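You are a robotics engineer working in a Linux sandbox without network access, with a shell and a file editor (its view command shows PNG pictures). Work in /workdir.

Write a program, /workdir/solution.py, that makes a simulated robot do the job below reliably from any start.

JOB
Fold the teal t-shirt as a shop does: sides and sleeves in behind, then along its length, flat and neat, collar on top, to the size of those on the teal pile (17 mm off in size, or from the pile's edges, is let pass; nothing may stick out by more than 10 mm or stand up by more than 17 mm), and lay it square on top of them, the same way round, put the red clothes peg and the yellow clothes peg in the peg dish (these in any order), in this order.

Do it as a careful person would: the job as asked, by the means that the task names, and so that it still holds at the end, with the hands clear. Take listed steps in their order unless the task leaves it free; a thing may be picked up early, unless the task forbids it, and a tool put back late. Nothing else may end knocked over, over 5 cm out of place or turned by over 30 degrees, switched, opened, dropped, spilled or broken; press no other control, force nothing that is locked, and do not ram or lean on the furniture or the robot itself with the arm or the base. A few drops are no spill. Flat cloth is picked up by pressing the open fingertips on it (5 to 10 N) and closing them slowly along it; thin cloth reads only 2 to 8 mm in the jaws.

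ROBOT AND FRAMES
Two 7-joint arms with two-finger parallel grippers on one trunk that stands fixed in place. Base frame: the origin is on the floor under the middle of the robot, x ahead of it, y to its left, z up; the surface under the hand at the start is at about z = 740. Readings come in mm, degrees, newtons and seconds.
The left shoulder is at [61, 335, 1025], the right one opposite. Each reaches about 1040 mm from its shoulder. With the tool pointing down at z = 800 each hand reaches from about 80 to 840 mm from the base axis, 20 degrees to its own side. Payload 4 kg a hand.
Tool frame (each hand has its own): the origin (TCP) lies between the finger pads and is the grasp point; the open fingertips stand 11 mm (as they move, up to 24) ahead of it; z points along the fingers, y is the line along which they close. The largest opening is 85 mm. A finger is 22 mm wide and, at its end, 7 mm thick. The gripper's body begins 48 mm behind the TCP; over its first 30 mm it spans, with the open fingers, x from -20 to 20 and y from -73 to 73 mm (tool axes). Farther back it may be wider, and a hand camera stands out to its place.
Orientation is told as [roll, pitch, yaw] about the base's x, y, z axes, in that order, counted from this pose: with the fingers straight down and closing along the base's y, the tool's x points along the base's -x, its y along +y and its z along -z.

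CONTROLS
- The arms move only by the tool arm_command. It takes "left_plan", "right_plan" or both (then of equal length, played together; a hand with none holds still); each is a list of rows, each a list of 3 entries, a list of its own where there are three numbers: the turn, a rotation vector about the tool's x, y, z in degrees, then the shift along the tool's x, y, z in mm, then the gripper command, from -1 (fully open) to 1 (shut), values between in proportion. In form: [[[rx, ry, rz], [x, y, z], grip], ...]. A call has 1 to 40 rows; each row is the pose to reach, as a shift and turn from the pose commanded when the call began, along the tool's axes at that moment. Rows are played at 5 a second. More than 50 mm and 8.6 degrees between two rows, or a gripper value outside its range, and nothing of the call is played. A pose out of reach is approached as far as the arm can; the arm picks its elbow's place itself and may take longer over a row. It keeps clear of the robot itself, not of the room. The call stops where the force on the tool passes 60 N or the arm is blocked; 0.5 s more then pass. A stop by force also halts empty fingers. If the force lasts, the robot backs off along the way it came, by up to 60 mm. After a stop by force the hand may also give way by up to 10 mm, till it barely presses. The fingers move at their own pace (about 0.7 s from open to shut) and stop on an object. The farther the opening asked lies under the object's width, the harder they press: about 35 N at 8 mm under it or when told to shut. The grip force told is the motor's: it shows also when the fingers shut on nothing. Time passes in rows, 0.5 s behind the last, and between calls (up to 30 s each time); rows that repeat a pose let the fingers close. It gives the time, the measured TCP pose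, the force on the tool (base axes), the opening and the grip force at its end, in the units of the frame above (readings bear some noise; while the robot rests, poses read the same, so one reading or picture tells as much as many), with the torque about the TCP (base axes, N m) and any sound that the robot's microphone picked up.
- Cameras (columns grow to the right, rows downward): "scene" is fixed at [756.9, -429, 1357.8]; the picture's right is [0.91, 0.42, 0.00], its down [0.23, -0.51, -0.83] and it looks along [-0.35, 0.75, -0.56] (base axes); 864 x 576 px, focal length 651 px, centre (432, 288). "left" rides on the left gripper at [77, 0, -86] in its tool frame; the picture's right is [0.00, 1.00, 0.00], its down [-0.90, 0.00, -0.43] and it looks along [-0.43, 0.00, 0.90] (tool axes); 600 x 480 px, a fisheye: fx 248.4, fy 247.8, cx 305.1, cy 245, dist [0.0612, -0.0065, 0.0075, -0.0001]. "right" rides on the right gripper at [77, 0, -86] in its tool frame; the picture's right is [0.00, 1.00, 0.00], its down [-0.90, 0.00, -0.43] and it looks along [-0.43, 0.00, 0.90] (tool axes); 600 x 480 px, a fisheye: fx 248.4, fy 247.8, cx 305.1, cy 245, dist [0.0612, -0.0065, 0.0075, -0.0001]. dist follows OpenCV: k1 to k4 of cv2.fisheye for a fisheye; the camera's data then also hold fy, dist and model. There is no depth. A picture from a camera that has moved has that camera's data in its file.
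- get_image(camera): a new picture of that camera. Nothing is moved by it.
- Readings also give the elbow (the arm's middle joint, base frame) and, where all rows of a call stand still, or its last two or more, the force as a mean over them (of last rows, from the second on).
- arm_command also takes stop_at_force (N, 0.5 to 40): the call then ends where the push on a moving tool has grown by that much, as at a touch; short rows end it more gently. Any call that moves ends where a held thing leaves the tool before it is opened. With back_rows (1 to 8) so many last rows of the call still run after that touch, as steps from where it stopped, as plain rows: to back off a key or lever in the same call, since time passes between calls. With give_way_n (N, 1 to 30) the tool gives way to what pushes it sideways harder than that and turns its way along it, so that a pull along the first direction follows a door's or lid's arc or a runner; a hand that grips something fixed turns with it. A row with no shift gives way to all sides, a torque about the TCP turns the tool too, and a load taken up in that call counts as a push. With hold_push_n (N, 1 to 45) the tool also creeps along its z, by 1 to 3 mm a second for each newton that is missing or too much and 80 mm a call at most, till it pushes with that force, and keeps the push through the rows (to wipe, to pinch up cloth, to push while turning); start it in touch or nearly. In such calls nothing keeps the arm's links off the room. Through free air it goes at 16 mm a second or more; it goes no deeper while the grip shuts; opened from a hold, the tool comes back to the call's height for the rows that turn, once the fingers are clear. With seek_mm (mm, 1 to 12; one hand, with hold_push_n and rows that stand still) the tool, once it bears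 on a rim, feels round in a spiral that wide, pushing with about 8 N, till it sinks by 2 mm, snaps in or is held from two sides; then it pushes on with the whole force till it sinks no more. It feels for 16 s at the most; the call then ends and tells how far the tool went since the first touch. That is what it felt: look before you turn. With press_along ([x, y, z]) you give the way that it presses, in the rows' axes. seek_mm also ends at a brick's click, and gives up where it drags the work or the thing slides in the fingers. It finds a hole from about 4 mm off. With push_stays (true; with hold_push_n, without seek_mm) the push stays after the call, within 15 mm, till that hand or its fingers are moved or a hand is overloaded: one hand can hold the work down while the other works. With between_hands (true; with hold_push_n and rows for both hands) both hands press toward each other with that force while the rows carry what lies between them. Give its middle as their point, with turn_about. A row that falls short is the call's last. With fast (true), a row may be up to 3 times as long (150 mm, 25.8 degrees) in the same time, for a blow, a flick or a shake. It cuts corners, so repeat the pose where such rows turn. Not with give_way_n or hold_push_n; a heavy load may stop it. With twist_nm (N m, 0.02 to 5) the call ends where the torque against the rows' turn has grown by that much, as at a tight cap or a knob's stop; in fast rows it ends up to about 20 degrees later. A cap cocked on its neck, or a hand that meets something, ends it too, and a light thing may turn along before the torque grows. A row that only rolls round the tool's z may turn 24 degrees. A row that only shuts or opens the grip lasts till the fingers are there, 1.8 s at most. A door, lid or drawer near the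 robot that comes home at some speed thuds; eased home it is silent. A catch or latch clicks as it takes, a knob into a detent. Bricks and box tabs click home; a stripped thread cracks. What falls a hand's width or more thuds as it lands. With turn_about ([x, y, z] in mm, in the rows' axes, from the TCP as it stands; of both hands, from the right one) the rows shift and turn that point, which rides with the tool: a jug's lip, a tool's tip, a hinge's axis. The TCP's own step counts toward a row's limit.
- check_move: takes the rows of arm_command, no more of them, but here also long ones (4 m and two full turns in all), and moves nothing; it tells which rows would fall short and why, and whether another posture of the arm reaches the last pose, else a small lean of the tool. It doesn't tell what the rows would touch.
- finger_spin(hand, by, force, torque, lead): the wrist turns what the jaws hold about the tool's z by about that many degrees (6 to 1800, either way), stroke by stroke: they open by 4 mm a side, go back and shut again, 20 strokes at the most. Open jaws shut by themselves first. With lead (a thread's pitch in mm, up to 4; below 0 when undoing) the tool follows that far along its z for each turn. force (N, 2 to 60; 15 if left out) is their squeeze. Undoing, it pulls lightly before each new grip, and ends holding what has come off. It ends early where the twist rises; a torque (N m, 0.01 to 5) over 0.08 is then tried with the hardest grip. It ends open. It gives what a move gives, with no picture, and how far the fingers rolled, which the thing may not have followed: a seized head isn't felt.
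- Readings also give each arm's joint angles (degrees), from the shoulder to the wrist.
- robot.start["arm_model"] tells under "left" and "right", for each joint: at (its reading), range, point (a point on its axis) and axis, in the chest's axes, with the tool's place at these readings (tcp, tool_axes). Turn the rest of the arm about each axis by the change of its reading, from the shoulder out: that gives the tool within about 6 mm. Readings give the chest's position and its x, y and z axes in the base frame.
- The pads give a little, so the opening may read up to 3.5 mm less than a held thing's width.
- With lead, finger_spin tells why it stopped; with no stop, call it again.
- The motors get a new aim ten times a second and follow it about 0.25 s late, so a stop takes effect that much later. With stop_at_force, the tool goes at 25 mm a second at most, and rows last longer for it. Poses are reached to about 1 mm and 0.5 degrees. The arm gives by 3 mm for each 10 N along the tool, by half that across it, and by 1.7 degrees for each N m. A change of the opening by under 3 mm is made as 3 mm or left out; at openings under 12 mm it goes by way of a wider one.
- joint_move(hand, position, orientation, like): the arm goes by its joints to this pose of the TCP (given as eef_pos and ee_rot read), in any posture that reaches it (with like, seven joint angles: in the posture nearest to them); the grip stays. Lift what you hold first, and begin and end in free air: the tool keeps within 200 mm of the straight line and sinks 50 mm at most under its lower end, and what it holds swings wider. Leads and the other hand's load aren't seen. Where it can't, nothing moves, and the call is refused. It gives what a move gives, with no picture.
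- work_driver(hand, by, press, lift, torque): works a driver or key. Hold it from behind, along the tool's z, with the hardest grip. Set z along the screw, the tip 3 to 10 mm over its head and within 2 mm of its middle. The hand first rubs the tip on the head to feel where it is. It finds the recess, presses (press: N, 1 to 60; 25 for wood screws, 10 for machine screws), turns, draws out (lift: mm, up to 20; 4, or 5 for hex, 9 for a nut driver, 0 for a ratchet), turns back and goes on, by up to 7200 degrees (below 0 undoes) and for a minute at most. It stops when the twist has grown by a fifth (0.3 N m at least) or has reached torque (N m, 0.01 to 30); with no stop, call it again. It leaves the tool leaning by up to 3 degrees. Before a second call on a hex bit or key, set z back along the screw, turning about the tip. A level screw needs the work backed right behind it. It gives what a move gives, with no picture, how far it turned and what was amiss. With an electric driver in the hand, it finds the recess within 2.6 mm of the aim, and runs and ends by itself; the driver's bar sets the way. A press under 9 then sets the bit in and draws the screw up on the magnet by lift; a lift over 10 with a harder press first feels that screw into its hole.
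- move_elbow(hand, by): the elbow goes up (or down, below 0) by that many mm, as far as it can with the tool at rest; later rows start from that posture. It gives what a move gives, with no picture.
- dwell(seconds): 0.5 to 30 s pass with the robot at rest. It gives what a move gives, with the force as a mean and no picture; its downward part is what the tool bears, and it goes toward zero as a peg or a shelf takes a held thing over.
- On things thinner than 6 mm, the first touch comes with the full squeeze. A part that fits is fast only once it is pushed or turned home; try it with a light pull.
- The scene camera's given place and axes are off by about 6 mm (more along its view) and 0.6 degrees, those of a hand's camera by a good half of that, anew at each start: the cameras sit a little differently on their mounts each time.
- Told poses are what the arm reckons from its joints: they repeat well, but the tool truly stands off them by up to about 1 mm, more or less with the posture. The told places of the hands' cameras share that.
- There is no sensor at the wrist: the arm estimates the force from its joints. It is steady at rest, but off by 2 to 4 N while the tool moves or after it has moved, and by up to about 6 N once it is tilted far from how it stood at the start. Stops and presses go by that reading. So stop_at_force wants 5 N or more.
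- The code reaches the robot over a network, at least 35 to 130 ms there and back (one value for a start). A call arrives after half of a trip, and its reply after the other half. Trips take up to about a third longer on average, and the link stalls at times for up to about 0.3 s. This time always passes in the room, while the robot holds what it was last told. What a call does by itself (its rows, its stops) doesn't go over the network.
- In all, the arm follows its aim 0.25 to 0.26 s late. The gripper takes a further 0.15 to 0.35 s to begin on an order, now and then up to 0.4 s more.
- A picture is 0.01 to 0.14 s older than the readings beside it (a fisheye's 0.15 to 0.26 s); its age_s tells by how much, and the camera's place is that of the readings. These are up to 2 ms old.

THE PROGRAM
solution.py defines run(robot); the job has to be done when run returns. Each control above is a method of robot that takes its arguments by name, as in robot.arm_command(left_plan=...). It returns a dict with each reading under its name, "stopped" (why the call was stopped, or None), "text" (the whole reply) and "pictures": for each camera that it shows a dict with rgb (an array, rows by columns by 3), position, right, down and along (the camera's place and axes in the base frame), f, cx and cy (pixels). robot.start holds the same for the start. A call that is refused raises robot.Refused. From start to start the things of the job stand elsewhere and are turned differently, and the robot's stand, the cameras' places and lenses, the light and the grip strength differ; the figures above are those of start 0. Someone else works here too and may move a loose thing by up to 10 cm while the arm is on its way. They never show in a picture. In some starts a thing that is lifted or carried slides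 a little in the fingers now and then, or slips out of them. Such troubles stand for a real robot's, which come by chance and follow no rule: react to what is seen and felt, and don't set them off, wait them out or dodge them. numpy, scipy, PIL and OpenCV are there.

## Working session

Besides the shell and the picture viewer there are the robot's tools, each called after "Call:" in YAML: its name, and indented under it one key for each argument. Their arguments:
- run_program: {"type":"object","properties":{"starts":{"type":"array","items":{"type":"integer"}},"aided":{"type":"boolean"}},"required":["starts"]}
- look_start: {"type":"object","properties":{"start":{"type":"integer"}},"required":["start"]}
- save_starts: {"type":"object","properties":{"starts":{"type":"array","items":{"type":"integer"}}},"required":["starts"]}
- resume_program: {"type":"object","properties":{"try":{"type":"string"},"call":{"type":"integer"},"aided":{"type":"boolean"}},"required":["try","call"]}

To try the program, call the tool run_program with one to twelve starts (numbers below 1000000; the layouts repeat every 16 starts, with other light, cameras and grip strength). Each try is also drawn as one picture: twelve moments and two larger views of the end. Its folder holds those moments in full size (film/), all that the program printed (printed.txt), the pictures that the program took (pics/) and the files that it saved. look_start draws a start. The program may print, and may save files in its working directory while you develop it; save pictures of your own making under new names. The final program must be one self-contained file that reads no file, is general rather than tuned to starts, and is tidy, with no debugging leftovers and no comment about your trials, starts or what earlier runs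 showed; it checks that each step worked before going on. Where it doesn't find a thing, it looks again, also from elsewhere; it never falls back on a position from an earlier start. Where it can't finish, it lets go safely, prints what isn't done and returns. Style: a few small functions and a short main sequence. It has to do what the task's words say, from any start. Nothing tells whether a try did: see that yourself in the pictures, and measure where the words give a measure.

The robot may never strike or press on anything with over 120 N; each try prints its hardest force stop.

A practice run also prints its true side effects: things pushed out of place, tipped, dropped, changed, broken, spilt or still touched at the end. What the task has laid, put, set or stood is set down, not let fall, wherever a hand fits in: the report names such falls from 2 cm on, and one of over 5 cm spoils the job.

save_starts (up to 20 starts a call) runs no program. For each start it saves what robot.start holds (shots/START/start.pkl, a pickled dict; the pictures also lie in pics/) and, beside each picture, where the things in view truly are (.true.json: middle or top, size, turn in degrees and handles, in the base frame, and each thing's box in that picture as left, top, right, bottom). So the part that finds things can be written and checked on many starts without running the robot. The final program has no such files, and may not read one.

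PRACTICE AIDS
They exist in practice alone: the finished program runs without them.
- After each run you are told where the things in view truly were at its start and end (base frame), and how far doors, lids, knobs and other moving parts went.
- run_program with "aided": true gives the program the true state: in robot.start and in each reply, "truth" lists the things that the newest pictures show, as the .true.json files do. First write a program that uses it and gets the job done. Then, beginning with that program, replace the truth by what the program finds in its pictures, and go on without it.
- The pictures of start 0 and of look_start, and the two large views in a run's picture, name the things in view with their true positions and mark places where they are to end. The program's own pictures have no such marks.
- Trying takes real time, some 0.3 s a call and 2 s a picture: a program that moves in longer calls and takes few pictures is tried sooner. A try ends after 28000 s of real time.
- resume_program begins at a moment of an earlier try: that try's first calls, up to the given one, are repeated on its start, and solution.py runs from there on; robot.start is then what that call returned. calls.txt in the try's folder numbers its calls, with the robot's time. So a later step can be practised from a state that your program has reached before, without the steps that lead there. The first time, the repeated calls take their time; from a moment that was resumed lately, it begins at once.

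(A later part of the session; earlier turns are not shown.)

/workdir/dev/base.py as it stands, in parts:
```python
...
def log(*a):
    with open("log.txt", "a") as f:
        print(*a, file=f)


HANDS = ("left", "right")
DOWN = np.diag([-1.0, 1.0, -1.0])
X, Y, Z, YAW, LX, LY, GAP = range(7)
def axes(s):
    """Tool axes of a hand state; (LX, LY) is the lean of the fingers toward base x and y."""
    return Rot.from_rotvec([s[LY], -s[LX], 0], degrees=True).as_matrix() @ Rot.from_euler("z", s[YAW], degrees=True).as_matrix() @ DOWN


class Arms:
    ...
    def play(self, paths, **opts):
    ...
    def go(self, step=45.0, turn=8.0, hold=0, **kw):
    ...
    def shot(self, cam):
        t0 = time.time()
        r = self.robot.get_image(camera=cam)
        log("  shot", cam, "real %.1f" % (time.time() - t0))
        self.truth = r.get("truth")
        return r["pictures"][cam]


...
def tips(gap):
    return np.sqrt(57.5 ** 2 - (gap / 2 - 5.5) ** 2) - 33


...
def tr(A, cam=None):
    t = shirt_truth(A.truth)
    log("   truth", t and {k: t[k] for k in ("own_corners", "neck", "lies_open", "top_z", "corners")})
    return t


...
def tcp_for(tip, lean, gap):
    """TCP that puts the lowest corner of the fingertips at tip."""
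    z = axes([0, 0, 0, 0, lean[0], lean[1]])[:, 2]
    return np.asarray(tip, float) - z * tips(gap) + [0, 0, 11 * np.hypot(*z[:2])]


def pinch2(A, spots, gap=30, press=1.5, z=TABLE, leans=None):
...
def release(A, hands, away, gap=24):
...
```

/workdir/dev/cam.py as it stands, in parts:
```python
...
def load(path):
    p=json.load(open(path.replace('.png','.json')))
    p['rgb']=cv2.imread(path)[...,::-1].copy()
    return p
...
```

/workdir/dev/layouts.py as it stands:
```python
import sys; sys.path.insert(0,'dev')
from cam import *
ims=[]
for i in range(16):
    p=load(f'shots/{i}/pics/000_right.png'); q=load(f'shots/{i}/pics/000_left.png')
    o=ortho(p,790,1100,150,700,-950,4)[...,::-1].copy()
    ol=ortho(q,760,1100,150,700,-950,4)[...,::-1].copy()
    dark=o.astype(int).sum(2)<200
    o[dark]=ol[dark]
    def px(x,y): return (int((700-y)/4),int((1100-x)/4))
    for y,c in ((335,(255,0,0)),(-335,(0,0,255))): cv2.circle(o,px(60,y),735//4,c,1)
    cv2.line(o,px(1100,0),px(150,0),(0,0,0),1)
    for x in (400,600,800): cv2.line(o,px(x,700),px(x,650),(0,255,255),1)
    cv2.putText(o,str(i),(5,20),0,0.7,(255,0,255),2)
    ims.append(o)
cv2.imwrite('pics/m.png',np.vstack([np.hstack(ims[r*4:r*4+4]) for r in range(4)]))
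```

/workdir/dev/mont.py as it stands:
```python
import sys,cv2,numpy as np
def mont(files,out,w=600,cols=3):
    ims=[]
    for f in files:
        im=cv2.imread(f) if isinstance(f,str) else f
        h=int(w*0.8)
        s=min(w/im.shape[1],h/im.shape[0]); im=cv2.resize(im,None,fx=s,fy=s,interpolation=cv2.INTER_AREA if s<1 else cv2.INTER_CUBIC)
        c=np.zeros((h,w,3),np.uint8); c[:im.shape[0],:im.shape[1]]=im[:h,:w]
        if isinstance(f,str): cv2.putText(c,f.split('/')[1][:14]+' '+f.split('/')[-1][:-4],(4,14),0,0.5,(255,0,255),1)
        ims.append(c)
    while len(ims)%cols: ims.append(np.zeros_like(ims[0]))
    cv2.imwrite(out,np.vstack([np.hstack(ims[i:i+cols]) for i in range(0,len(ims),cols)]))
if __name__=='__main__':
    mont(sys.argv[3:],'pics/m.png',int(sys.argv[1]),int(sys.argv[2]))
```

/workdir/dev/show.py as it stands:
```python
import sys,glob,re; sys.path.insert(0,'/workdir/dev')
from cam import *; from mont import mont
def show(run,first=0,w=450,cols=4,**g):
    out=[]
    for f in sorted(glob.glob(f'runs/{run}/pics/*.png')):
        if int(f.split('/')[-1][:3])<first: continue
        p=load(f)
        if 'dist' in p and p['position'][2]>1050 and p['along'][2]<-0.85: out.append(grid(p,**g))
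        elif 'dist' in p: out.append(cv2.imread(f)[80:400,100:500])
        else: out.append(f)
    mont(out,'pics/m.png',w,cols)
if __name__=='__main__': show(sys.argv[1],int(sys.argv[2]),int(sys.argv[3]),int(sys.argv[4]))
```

View /workdir/pics/m.png

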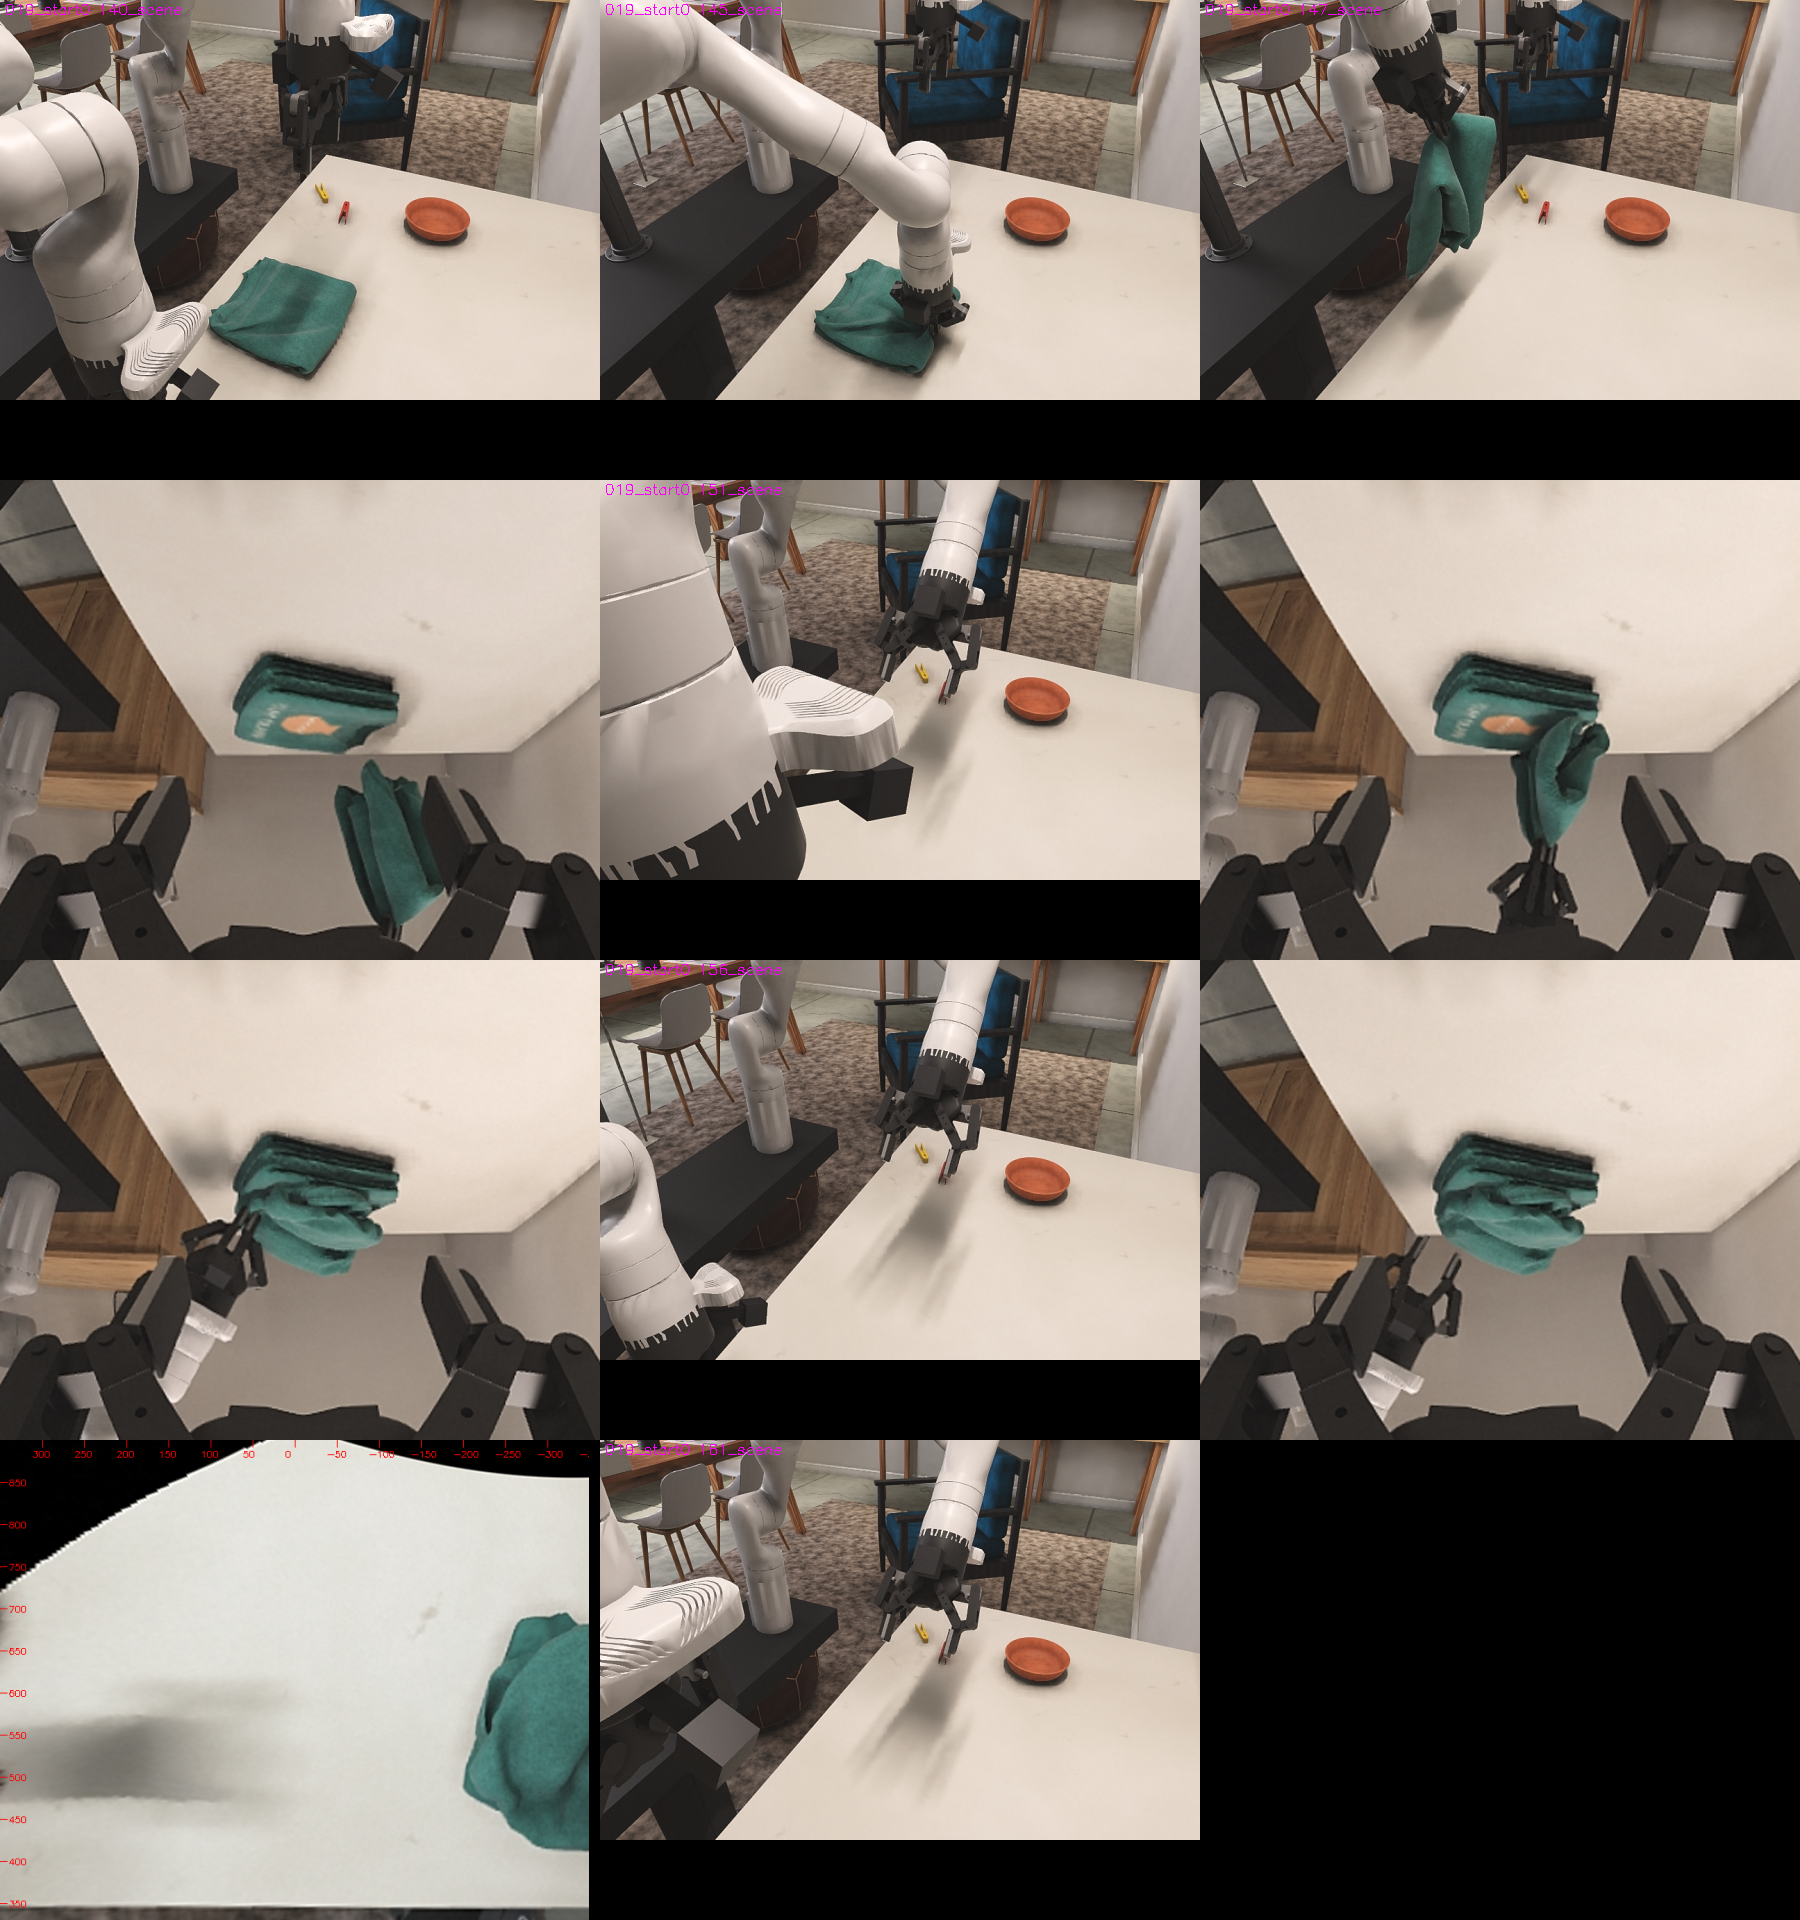

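View /workdir/runs/019_start0/film.png

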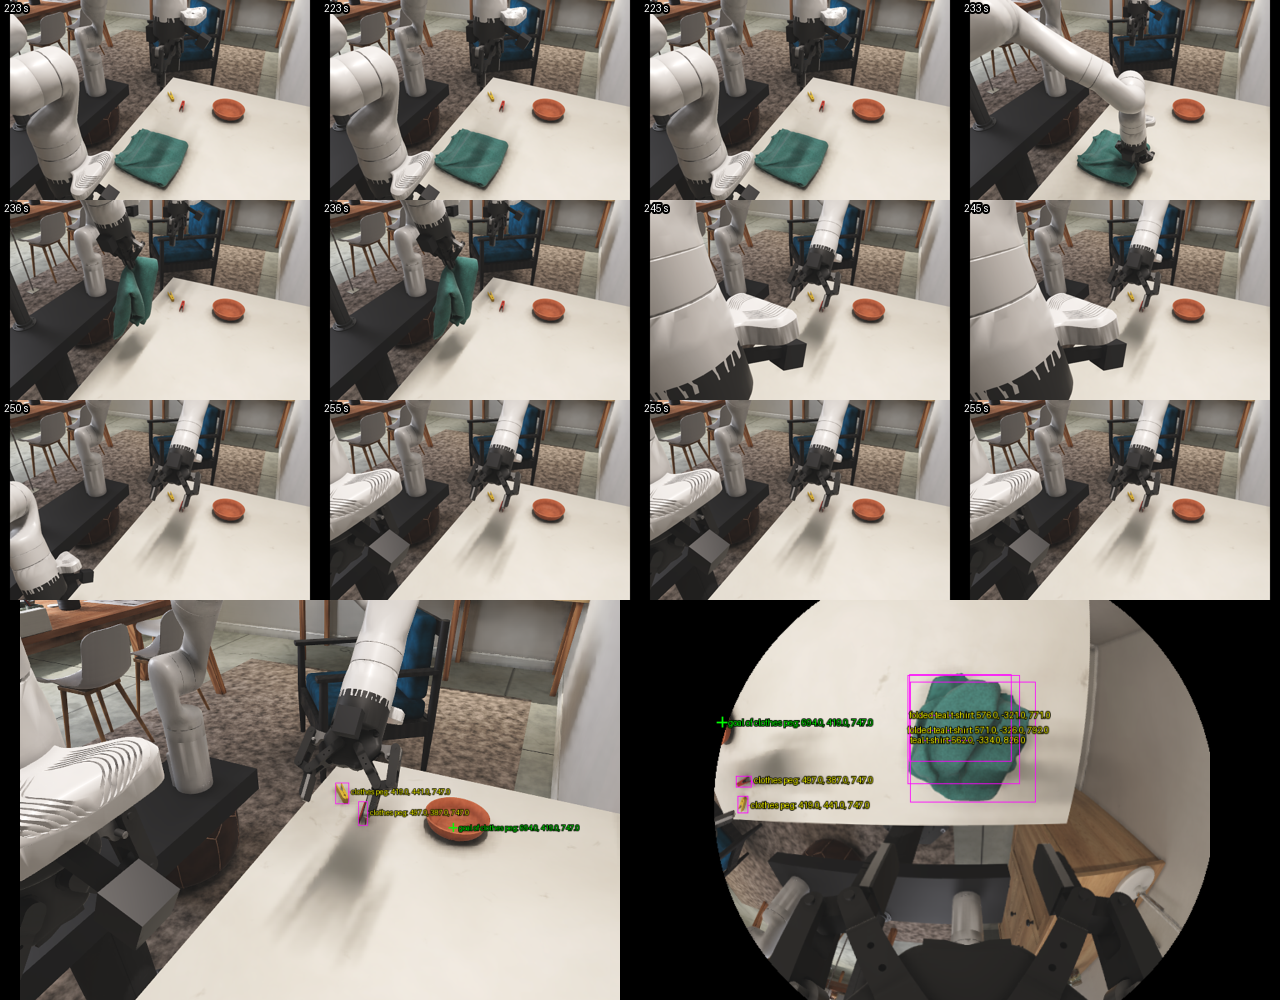

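```bash
cd /workdir && python - <<'E'
import json,glob,numpy as np
for i in range(16):
    th={}
    for f in glob.glob(f'shots/{i}/pics/*.true.json'):
        for t in json.load(open(f))['things']:
            c=t.get('centre') or t.get('top')
            th[(t['name'],tuple(c))]=t
    pile=[t for (n,c),t in th.items() if n.startswith('folded')]
    top=max(pile,key=lambda t:t['centre'][2]) if pile else None
    heap=[t for (n,c),t in th.items() if n=='teal t-shirt'][0]
    dish=[c for (n,c),t in th.items() if 'dish' in n]
    pegs=[c[:2] for (n,c),t in th.items() if 'peg'==n[-3:]]
    c=np.array(top['centre'][:2]); a=np.radians(top['yaw']+90); d=np.array([np.cos(a),np.sin(a)]); l=np.array([-d[1],d[0]])
    S=np.array([60,333])
    f=lambda u,v:int(np.linalg.norm(c+d*u+l*v-S))
    print(i,'pile',c,top['centre'][2],'dir',(top['yaw']+90+180)%360-180,'reach far-left',f(105,80),'near-left',f(-105,80),'mid-left',f(0,80),'heap',heap['centre'][:2],'dish',dish[0][:2] if dish else None,'pegs',pegs)
E
```

```text
Traceback (most recent call last):
  File "<stdin>", line 13, in <module>
TypeError: 'NoneType' object is not subscriptable
```

```bash
cd /workdir && python - <<'E'
import json,glob,numpy as np,pickle
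for i in range(16):
    th={}
    for f in glob.glob(f'shots/{i}/pics/*.true.json'):
        for t in json.load(open(f))['things']:
            c=t.get('centre') or t.get('top')
            th[(t['name'],tuple(c))]=t
    pile=[t for (n,c),t in th.items() if n.startswith('folded')]
    top=max(pile,key=lambda t:t['centre'][2]) if pile else None
    heap=[t for (n,c),t in th.items() if n=='teal t-shirt'][0]
    dish=[c for (n,c),t in th.items() if 'dish' in n]
    pegs=[c[:2] for (n,c),t in th.items() if 'peg'==n[-3:]]
    if top is None:
        print(i,'no pile',heap['centre'][:2],dish,pegs); continue
    c=np.array(top['centre'][:2]); a=np.radians(top['yaw']+90); d=np.array([np.cos(a),np.sin(a)]); l=np.array([-d[1],d[0]])
    S=np.array([60,333])
    f=lambda u,v:int(np.linalg.norm(c+d*u+l*v-S))
    print(i,'pile',c,top['centre'][2],'dir',(top['yaw']+90+180)%360-180,'reach far-left',f(105,80),'near-left',f(-105,80),'mid-left',f(0,80),'heap',heap['centre'][:2],'dish',dish[0][:2] if dish else None,'pegs',pegs)
E
python dev/layouts.py
```

```text
0 no pile [601.0, -22.0] [(694.0, 419.0, 747.0)] [(497.0, 387.0), (419.0, 441.0)]
1 pile [ 616. -579.] 792.0 dir 19.0 reach far-left 1019 near-left 971 mid-left 990 heap [646.0, -252.0] dish (741.0, 118.0) pegs [(550.0, -60.0), (525.0, 164.0)]
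2 no pile [566.0, 77.0] [(643.0, 417.0, 747.0), (643.0, 417.0, 761.0)] [(453.0, 376.0), (417.0, 499.0)]
3 no pile [543.0, -102.0] [(624.0, 329.0, 747.0), (624.0, 329.0, 761.0)] [(462.0, 229.0), (328.0, 382.0)]
4 no pile [549.0, -172.0] [(608.0, 227.0, 747.0), (608.0, 227.0, 761.0)] [(395.0, 103.0), (408.0, 193.0)]
5 no pile [416.0, 34.0] [(422.0, 362.0, 747.0), (422.0, 362.0, 761.0)] [(282.0, 321.0), (311.0, 523.0)]
6 no pile [503.0, -181.0] [(623.0, 174.0, 747.0), (623.0, 174.0, 761.0)] [(417.0, 79.0), (306.0, 269.0)]
7 no pile [392.0, 24.0] [(588.0, 356.0, 747.0), (588.0, 356.0, 761.0)] [(343.0, 257.0), (329.0, 536.0)]
8 pile [ 612. -251.] 792.0 dir -5.0 reach far-left 839 near-left 672 mid-left 752 heap [532.0, -43.0] dish (653.0, 372.0) pegs [(421.0, 323.0), (449.0, 419.0)]
9 no pile [614.0, -313.0] [(652.0, 130.0, 747.0), (652.0, 130.0, 761.0)] [(472.0, -68.0), (524.0, 135.0)]
10 no pile [579.0, -41.0] [(666.0, 310.0, 747.0), (666.0, 310.0, 761.0)] [(487.0, 287.0), (424.0, 460.0)]
11 no pile [425.0, -211.0] [(484.0, 90.0, 747.0), (484.0, 90.0, 761.0)] [(279.0, 66.0), (384.0, 235.0)]
12 pile [ 595. -442.] 792.0 dir 24.0 reach far-left 890 near-left 848 mid-left 863 heap [581.0, -142.0] dish (653.0, 126.0) pegs [(403.0, 134.0), (373.0, 359.0)]
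13 pile [ 547. -396.] 792.0 dir 27.0 reach far-left 817 near-left 790 mid-left 797 heap [448.0, -93.0] dish (575.0, 176.0) pegs [(454.0, 168.0), (517.0, 357.0)]
14 pile [ 488. -633.] 792.0 dir -4.0 reach far-left 1043 near-left 938 mid-left 986 heap [531.0, -285.0] dish (623.0, 127.0) pegs [(537.0, -11.0), (300.0, 86.0)]
15 pile [ 646. -441.] 792.0 dir 28.0 reach far-left 915 near-left 879 mid-left 891 heap [557.0, -162.0] dish (688.0, 220.0) pegs [(390.0, 31.0), (472.0, 171.0)]
```

View /workdir/pics/m.png

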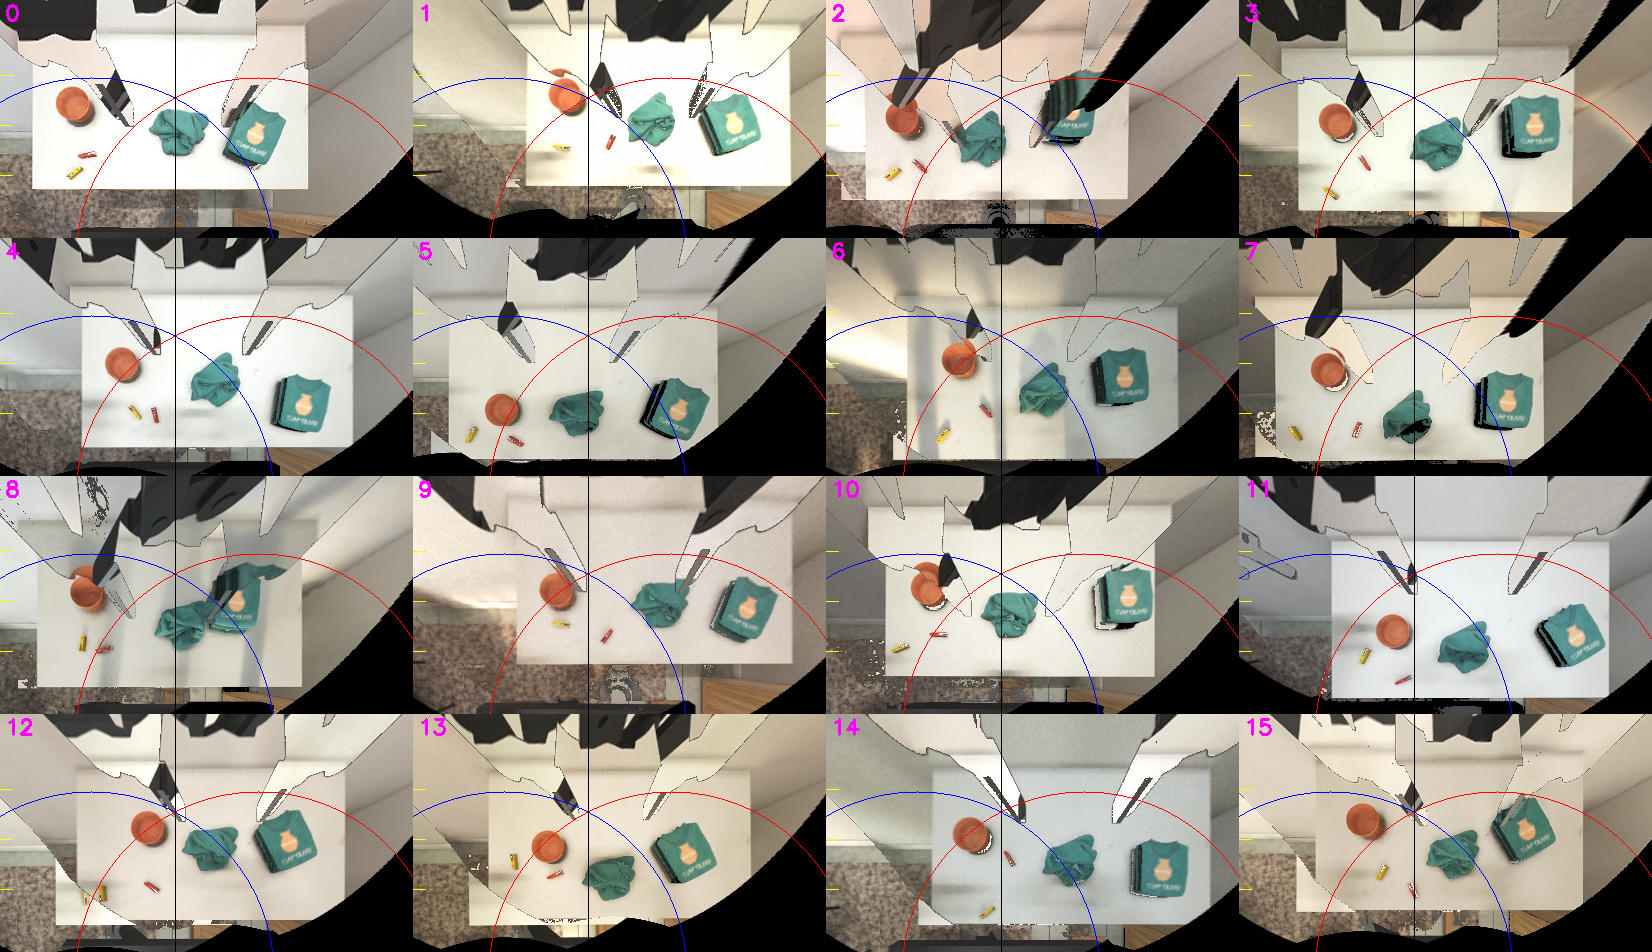

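```bash
cd /workdir && cat > dev/e13.py <<'E'

def run(robot):
    A = Arms(robot)
    A.go(left=dict(p=[450, 400, 1050], lean=[0, 0]))
    g = 50
    d = np.array([215, -200.0]); d /= np.linalg.norm(d)
    az = np.degrees(np.arctan2(d[1], d[0]))
    a = np.array([603, -40.0]) - d * 24
    yaw = az + 270
    lean = np.array([0, 0.0])
    A.go(right=dict(p=tcp_for([*a, 820], lean, g), yaw=yaw, gap=g, lean=lean))
    pinch2(A, {"right": (a, yaw)}, gap=g, press=-1, leans={"right": lean})
    log("width", A.last["right_grip_width"])
    A.go(left=dict(p=[750, 330, 950], lean=[-10, -45], yaw=80))
    A.shot("left")
    for z, back in ((100, 0), (160, 40), (230, 100), (330, 150)):
        A.go(right=dict(p=[*(a - d * back), 764 + z]), step=30)
        A.shot("left"); A.shot("scene")
    # lay it down again the same way
    A.go(right=[dict(p=[*(a - d * back), 764 + z]) for z, back in ((280, 200), (240, 160), (180, 100), (110, 40), (50, 5), (8, -15))], step=30)
    A.shot("left")
    release(A, ["right"], d, gap=40)
    A.go(right=dict(p=[500, -250, 900], lean=[0, 0], yaw=180))
    top(A); A.shot("scene")
E
cat dev/base.py dev/e13.py > solution.py
```

```text
(no output)
```

Call:
resume_program:
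  try: "017_start0"
  call: 99
  aided: true

```text
start 0: the program ran to its end; ended at 256 s after 25 calls; force stops 0; side effects: none; picture: runs/020_start0/film.png
truly, at the start (base frame, mm): teal t-shirt middle [601.0, -22.0, 766.0], its own corners (two of the hem, then the upper outer ends) [[615.0, -34.0, 741.0], [604.0, 31.0, 741.0], [597.0, 73.0, 745.0], [636.0, -114.0, 741.0]], the middle of its top edge [642.0, 86.0, 741.0], 24% lying open; clothes peg middle [497.0, 387.0, 747.0], turned -79.0 degrees; dish top [694.0, 419.0, 747.0], turned -52.0 degrees; clothes peg middle [419.0, 441.0, 747.0], turned 128.0 degrees
truly, at the end (base frame, mm): teal t-shirt middle [529.0, 59.0, 759.0], its own corners (two of the hem, then the upper outer ends) [[462.0, -8.0, 743.0], [412.0, 148.0, 742.0], [536.0, 106.0, 741.0], [519.0, 28.0, 766.0]], the middle of its top edge [470.0, 61.0, 742.0], 27% lying open; clothes peg middle [497.0, 387.0, 747.0], turned -79.0 degrees; dish top [694.0, 419.0, 747.0], turned -52.0 degrees; clothes peg middle [419.0, 441.0, 747.0], turned 128.0 degrees; folded teal t-shirt middle [571.0, -326.0, 792.0], turned -113.0 degrees; folded teal t-shirt middle [576.0, -321.0, 771.0], turned -112.0 degrees; folded teal t-shirt middle [568.0, -323.0, 750.0], turned -115.0 degrees
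```

```bash
cd /workdir && grep -v shot runs/020_start0/log.txt | cut -c1-200|tail -20; python dev/show.py 020_start0 141 450 4
```

```text
  226.4 left rows 8 at [451.4, 398.5, 1050.1, 179.6, 0.0, 0.0, 84.8] err 2.1 F [1.0, 2.4, -1.5] j [0, 13, 13, 92, -3, 76, 14] real 2.2
  228.3 right rows 6 at [586.4, -23.6, 840.0, 226.9, 0.1, -0.4, 50.5] err 1.5 F [-1.8, -1.4, -1.2] j [40, 52, 21, 66, -18, 65, 28] real 1.8
  229.3 right rows 1 at [586.7, -24.9, 796.0, 226.8, -0.1, -0.4, 50.5] err 1.8 F [-0.4, 0.2, -0.5] j [39, 55, 20, 68, -18, 60, 28] real 3.4
  232.3 right rows 5 at [587.6, -21.0, 771.7, 226.8, -0.0, 0.3, 6.8] err 7.3 F [-4.6, 1.5, 10.1] j [39, 57, 19, 68, -19, 57, 29] real 20.7
width 6.8
  237.2 left rows 19 at [701.7, 339.3, 964.9, 95.9, -8.3, -37.9, 84.8] err 51.4 F [-1.8, -0.4, -2.7] j [-17, 74, -12, 5, -26, 116, 87] real 36.3
     > left hand out of reach, approached as far as the arm can: row 17 (row 17: joint 4, 6 at its end (1 is at the shoulder); short by 18.0 mm and 6.0 degrees)
  238.6 right rows 4 at [583.9, -26.8, 856.6, 226.7, -0.1, -0.3, 6.5] err 8.2 F [-1.4, -0.7, -1.2] j [40, 50, 21, 66, -17, 67, 28] real 10.0
  240.0 right rows 3 at [556.5, 3.4, 924.5, 226.7, -0.1, -0.4, 6.5] err 0.6 F [-2.3, -0.4, -0.5] j [44, 46, 21, 62, -15, 75, 22] real 8.5
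  241.5 right rows 4 at [512.2, 44.8, 994.5, 226.6, -0.1, -0.3, 6.5] err 0.6 F [-0.8, -0.7, -0.5] j [50, 42, 23, 56, -15, 84, 16] real 9.4
  243.1 right rows 4 at [475.3, 78.4, 1094.0, 226.7, -0.1, -0.3, 6.5] err 0.3 F [-0.8, -1.5, -1.2] j [52, 41, 22, 38, -14, 102, 9] real 7.8
  247.2 right rows 17 at [597.7, -32.5, 774.2, 226.7, -0.3, -0.1, 6.5] err 2.9 F [-2.7, -0.2, 1.9] j [38, 58, 19, 67, -19, 59, 30] real 22.0
  248.9 right rows 3 at [605.2, -42.4, 827.4, 226.8, -0.3, -0.2, 40.5] err 0.5 F [-1.9, -0.1, -1.6] j [36, 54, 19, 64, -17, 65, 29] real 7.8
  251.4 right rows 6 at [501.1, -248.8, 899.5, 180.2, -0.1, -0.1, 40.5] err 1.7 F [-1.6, -1.5, 0.4] j [34, 31, 36, 100, -21, 57, 9] real 4.0
  255.4 left rows 16 at [559.7, 61.1, 1080.5, 180.1, 0.1, 0.0, 84.8] err 1.2 F [0.4, 3.1, 0.1] j [33, 37, 11, 48, -7, 96, -24] real 3.2
   truth {'own_corners': [[462.0, -8.0, 743.0], [412.0, 148.0, 742.0], [536.0, 106.0, 741.0], [519.0, 28.0, 766.0]], 'neck': [470.0, 61.0, 742.0], 'lies_open': 0.27, 'top_z': 798.0, 'corners': [[607.0
```

View /workdir/pics/m.png

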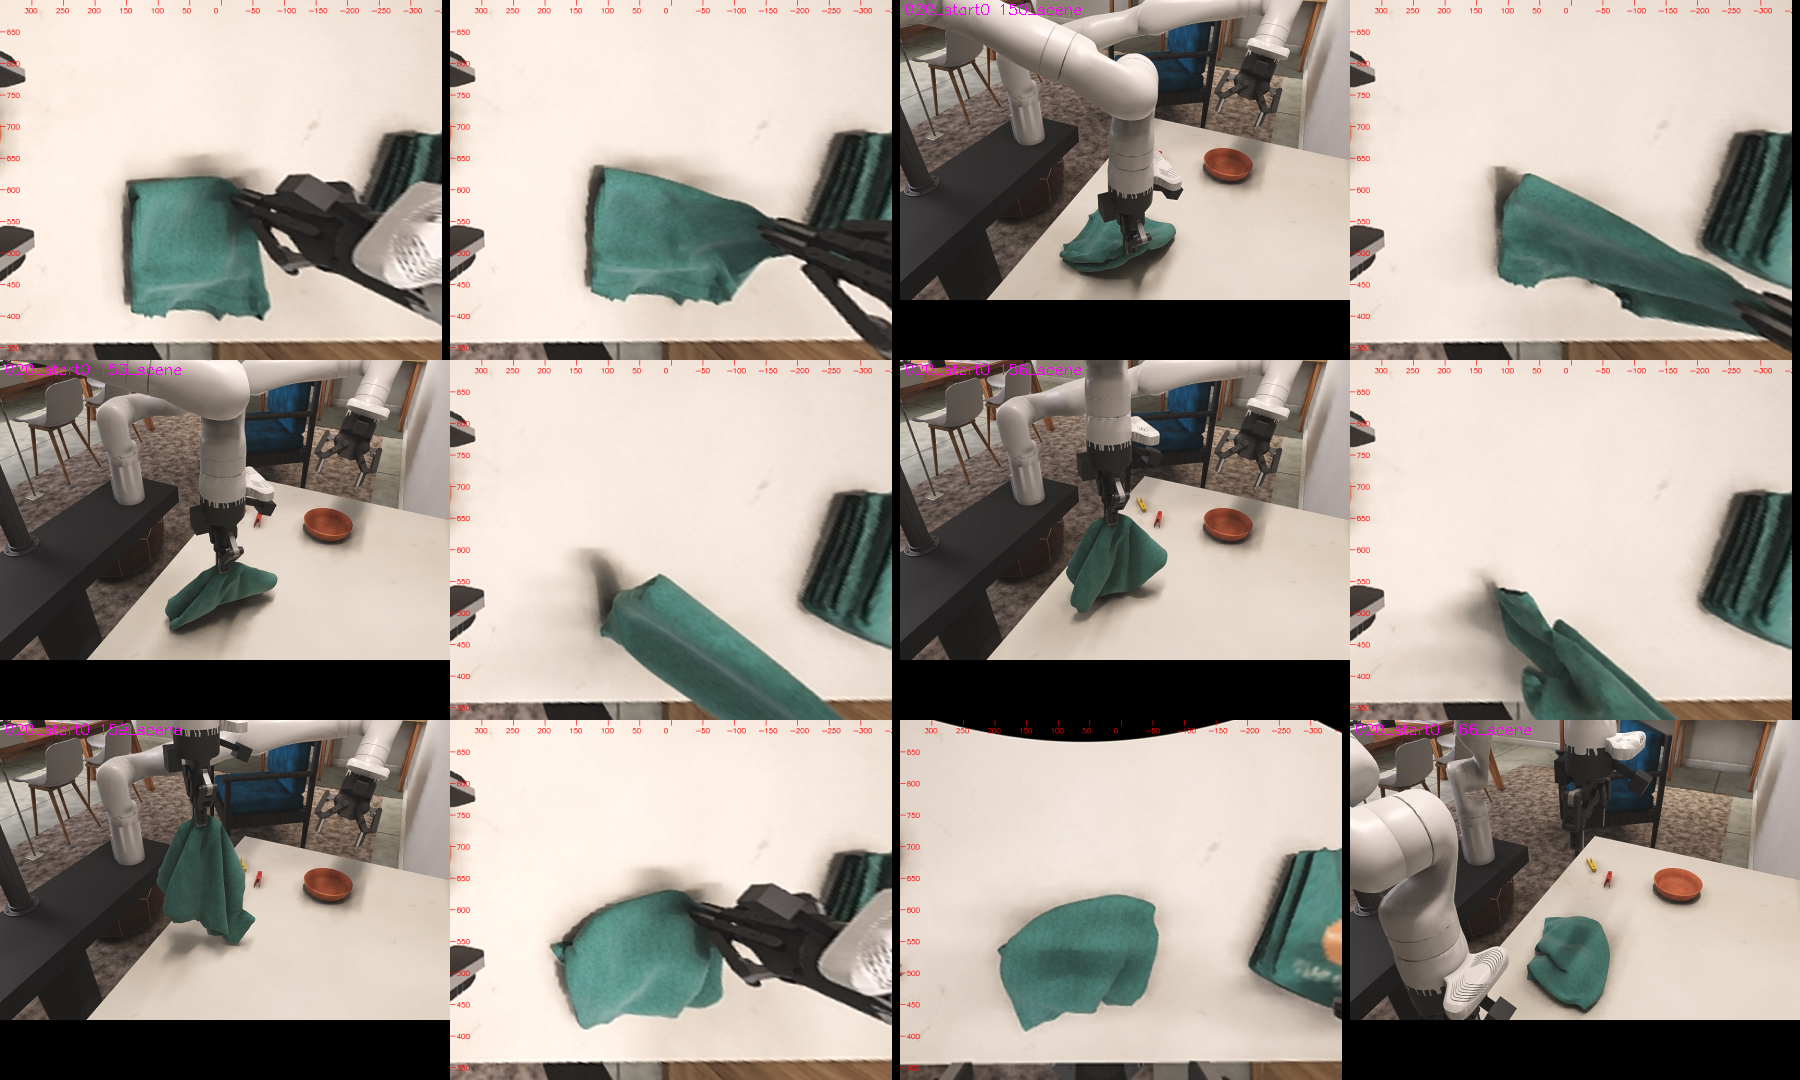

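```bash
cd /workdir && cat >> dev/base.py <<'E'


def attitude(R, yaw_near):
    z = R[:, 2]
    lean = z[:2] / max(np.hypot(*z[:2]), 1e-9) * np.degrees(np.arccos(np.clip(-z[2], -1, 1)))
    flat = Rot.from_rotvec([-lean[1], lean[0], 0], degrees=True).as_matrix() @ R @ DOWN
    yaw = np.degrees(np.arctan2(flat[1, 0], flat[0, 0]))
    return dict(yaw=yaw_near + (yaw - yaw_near + 180) % 360 - 180, lean=lean)


def end_hold(h, heading, side, forward):
    k = 1 if h == "left" else -1
    R = Rot.from_euler("ZYXZ", [heading, -forward, -k * side, 180 - 90 * k], degrees=True).as_matrix() @ DOWN
    return attitude(R, 180 - 90 * k + heading)


def unit(deg):
    return np.array([np.cos(np.radians(deg)), np.sin(np.radians(deg))])


def tip_pose(tip, att, gap=0):
    z = axes([0, 0, 0, 0, *att["lean"]])[:, 2]
    return dict(p=np.asarray(tip, float) - z * tips(gap), **att)
E
cat > dev/e14.py <<'E'

def run(robot):
    A = Arms(robot)
    K = {"left": 1, "right": -1}
    g, S, half = 44, 32, 74
    att = {h: end_hold(h, 0, S, 0) for h in HANDS}
    log(att)
    a = {h: np.array([605 - 14, 61 + K[h] * half]) for h in HANDS}
    A.go(**{h: dict(p=[560, 61 + K[h] * 170, 900], gap=g, **att[h]) for h in HANDS})
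    pinch2(A, {h: (a[h], att[h]["yaw"]) for h in HANDS}, gap=g, press=-1, leans={h: att[h]["lean"] for h in HANDS})
    log("width", A.last["left_grip_width"], A.last["right_grip_width"])
    A.shot("scene")
    def both(c, z, heading, f):
        return {h: tip_pose([*(np.asarray(c) + unit(heading + 90) * K[h] * half), z], end_hold(h, heading, S, f[h] if isinstance(f, dict) else f)) for h in HANDS}
    def run_ways(ws, **o):
        A.go(**{h: [w[h] for w in ws] for h in HANDS}, **o)
    run_ways([both([591 - b, 61], 745 + z, 0, f) for b, z, f in ((10, 60, 0), (40, 130, 5), (90, 200, 10), (120, 270, 20), (120, 310, 30))], step=35)
    A.shot("scene")
    c = np.array([571, -326.0]); d = unit(-23)
    run_ways([both(c + d * 100, 802 + 250, -23, 45)], step=35)
    A.shot("scene"); A.shot("left")
    run_ways([both(c + d * u, 802 + z, -23, dict(left=45, right=f)) for u, z, f in ((110, 215, 45), (85, 185, 45), (45, 160, 45), (-5, 120, 45), (-50, 78, 40), (-80, 45, 35), (-100, 18, 30))], step=30)
    A.shot("left"); A.shot("right")
    paths = {}
    for h in HANDS:
        s = A.state[h].copy(); s[GAP] = 30
        u = s.copy(); u[:3] -= axes(s)[:, 2] * 50
        v = u.copy(); v[Z] += 40
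        paths[h] = [s, u, v]
    A.play(paths)
    A.go(left=dict(p=[450, 50, 1000], lean=[0, -20]), right=dict(z=1000))
    A.go(right=dict(p=[540, -326, 1100], lean=[0, 0], yaw=180, gap=85))
    A.shot("right"); tr(A)
    A.go(left=dict(p=[520, -40, 900], lean=[0, -60], yaw=90, gap=85))
    A.shot("left")
E
cat dev/base.py dev/e14.py > solution.py
```

```text
(no output)
```

Call:
resume_program:
  try: "017_start0"
  call: 99
  aided: true

```text
start 0: the program crashed; ended at 224 s after 0 calls; force stops 0; side effects: none; picture: runs/021_start0/film.png
truly, at the start (base frame, mm): teal t-shirt middle [601.0, -22.0, 766.0], its own corners (two of the hem, then the upper outer ends) [[615.0, -34.0, 741.0], [604.0, 31.0, 741.0], [597.0, 73.0, 745.0], [636.0, -114.0, 741.0]], the middle of its top edge [642.0, 86.0, 741.0], 24% lying open; clothes peg middle [497.0, 387.0, 747.0], turned -79.0 degrees; dish top [694.0, 419.0, 747.0], turned -52.0 degrees; clothes peg middle [419.0, 441.0, 747.0], turned 128.0 degrees
truly, at the end (base frame, mm): teal t-shirt middle [507.0, 60.0, 753.0], its own corners (two of the hem, then the upper outer ends) [[401.0, 13.0, 747.0], [401.0, 128.0, 751.0], [472.0, 101.0, 758.0], [485.0, 21.0, 760.0]], the middle of its top edge [396.0, 68.0, 742.0], 29% lying open; clothes peg middle [497.0, 387.0, 747.0], turned -79.0 degrees; dish top [694.0, 419.0, 747.0], turned -52.0 degrees; clothes peg middle [419.0, 441.0, 747.0], turned 128.0 degrees; folded teal t-shirt middle [571.0, -326.0, 792.0], turned -113.0 degrees; folded teal t-shirt middle [576.0, -321.0, 771.0], turned -112.0 degrees; folded teal t-shirt middle [568.0, -323.0, 750.0], turned -115.0 degrees
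Traceback (most recent call last):
  File "solution.py", line 300, in run
    att = {h: end_hold(h, 0, S, 0) for h in HANDS}
              ~~~~~~~~^^^^^^^^^^^^
  File "solution.py", line 284, in end_hold
    R = Rot.from_euler("ZYXZ", [heading, -forward, -k * side, 180 - 90 * k], degrees=True).as_matrix() @ DOWN
        ~~~~~~~~~~~~~~^^^^^^^^^^^^^^^^^^^^^^^^^^^^^^^^^^^^^^^^^^^^^^^^^^^^^^^^^^^^^^^^^^^^
  File "scipy/spatial/transform/_rotation.pyx", line 1413, in scipy.spatial.transform._rotation.Rotation.from_euler
ValueError: Expected axis specification to be a non-empty string of upto 3 characters, got ZYXZ
```

```bash
cd /workdir && grep -v shot runs/021_start0/log.txt | cut -c1-220|tail -30; python - <<'E'
import sys,glob; sys.path.insert(0,'dev')
from mont import mont
mont(sorted(glob.glob('runs/021_start0/pics/*.png'))[1:],'pics/m.png',600,3)
E
```

```text
grep: runs/021_start0/log.txt: No such file or directory
Traceback (most recent call last):
  File "<stdin>", line 3, in <module>
  File "/workdir/dev/mont.py", line 12, in mont
    cv2.imwrite(out,np.vstack([np.hstack(ims[i:i+cols]) for i in range(0,len(ims),cols)]))
                    ~~~~~~~~~^^^^^^^^^^^^^^^^^^^^^^^^^^^^^^^^^^^^^^^^^^^^^^^^^^^^^^^^^^^^
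ValueError: need at least one array to concatenate
```

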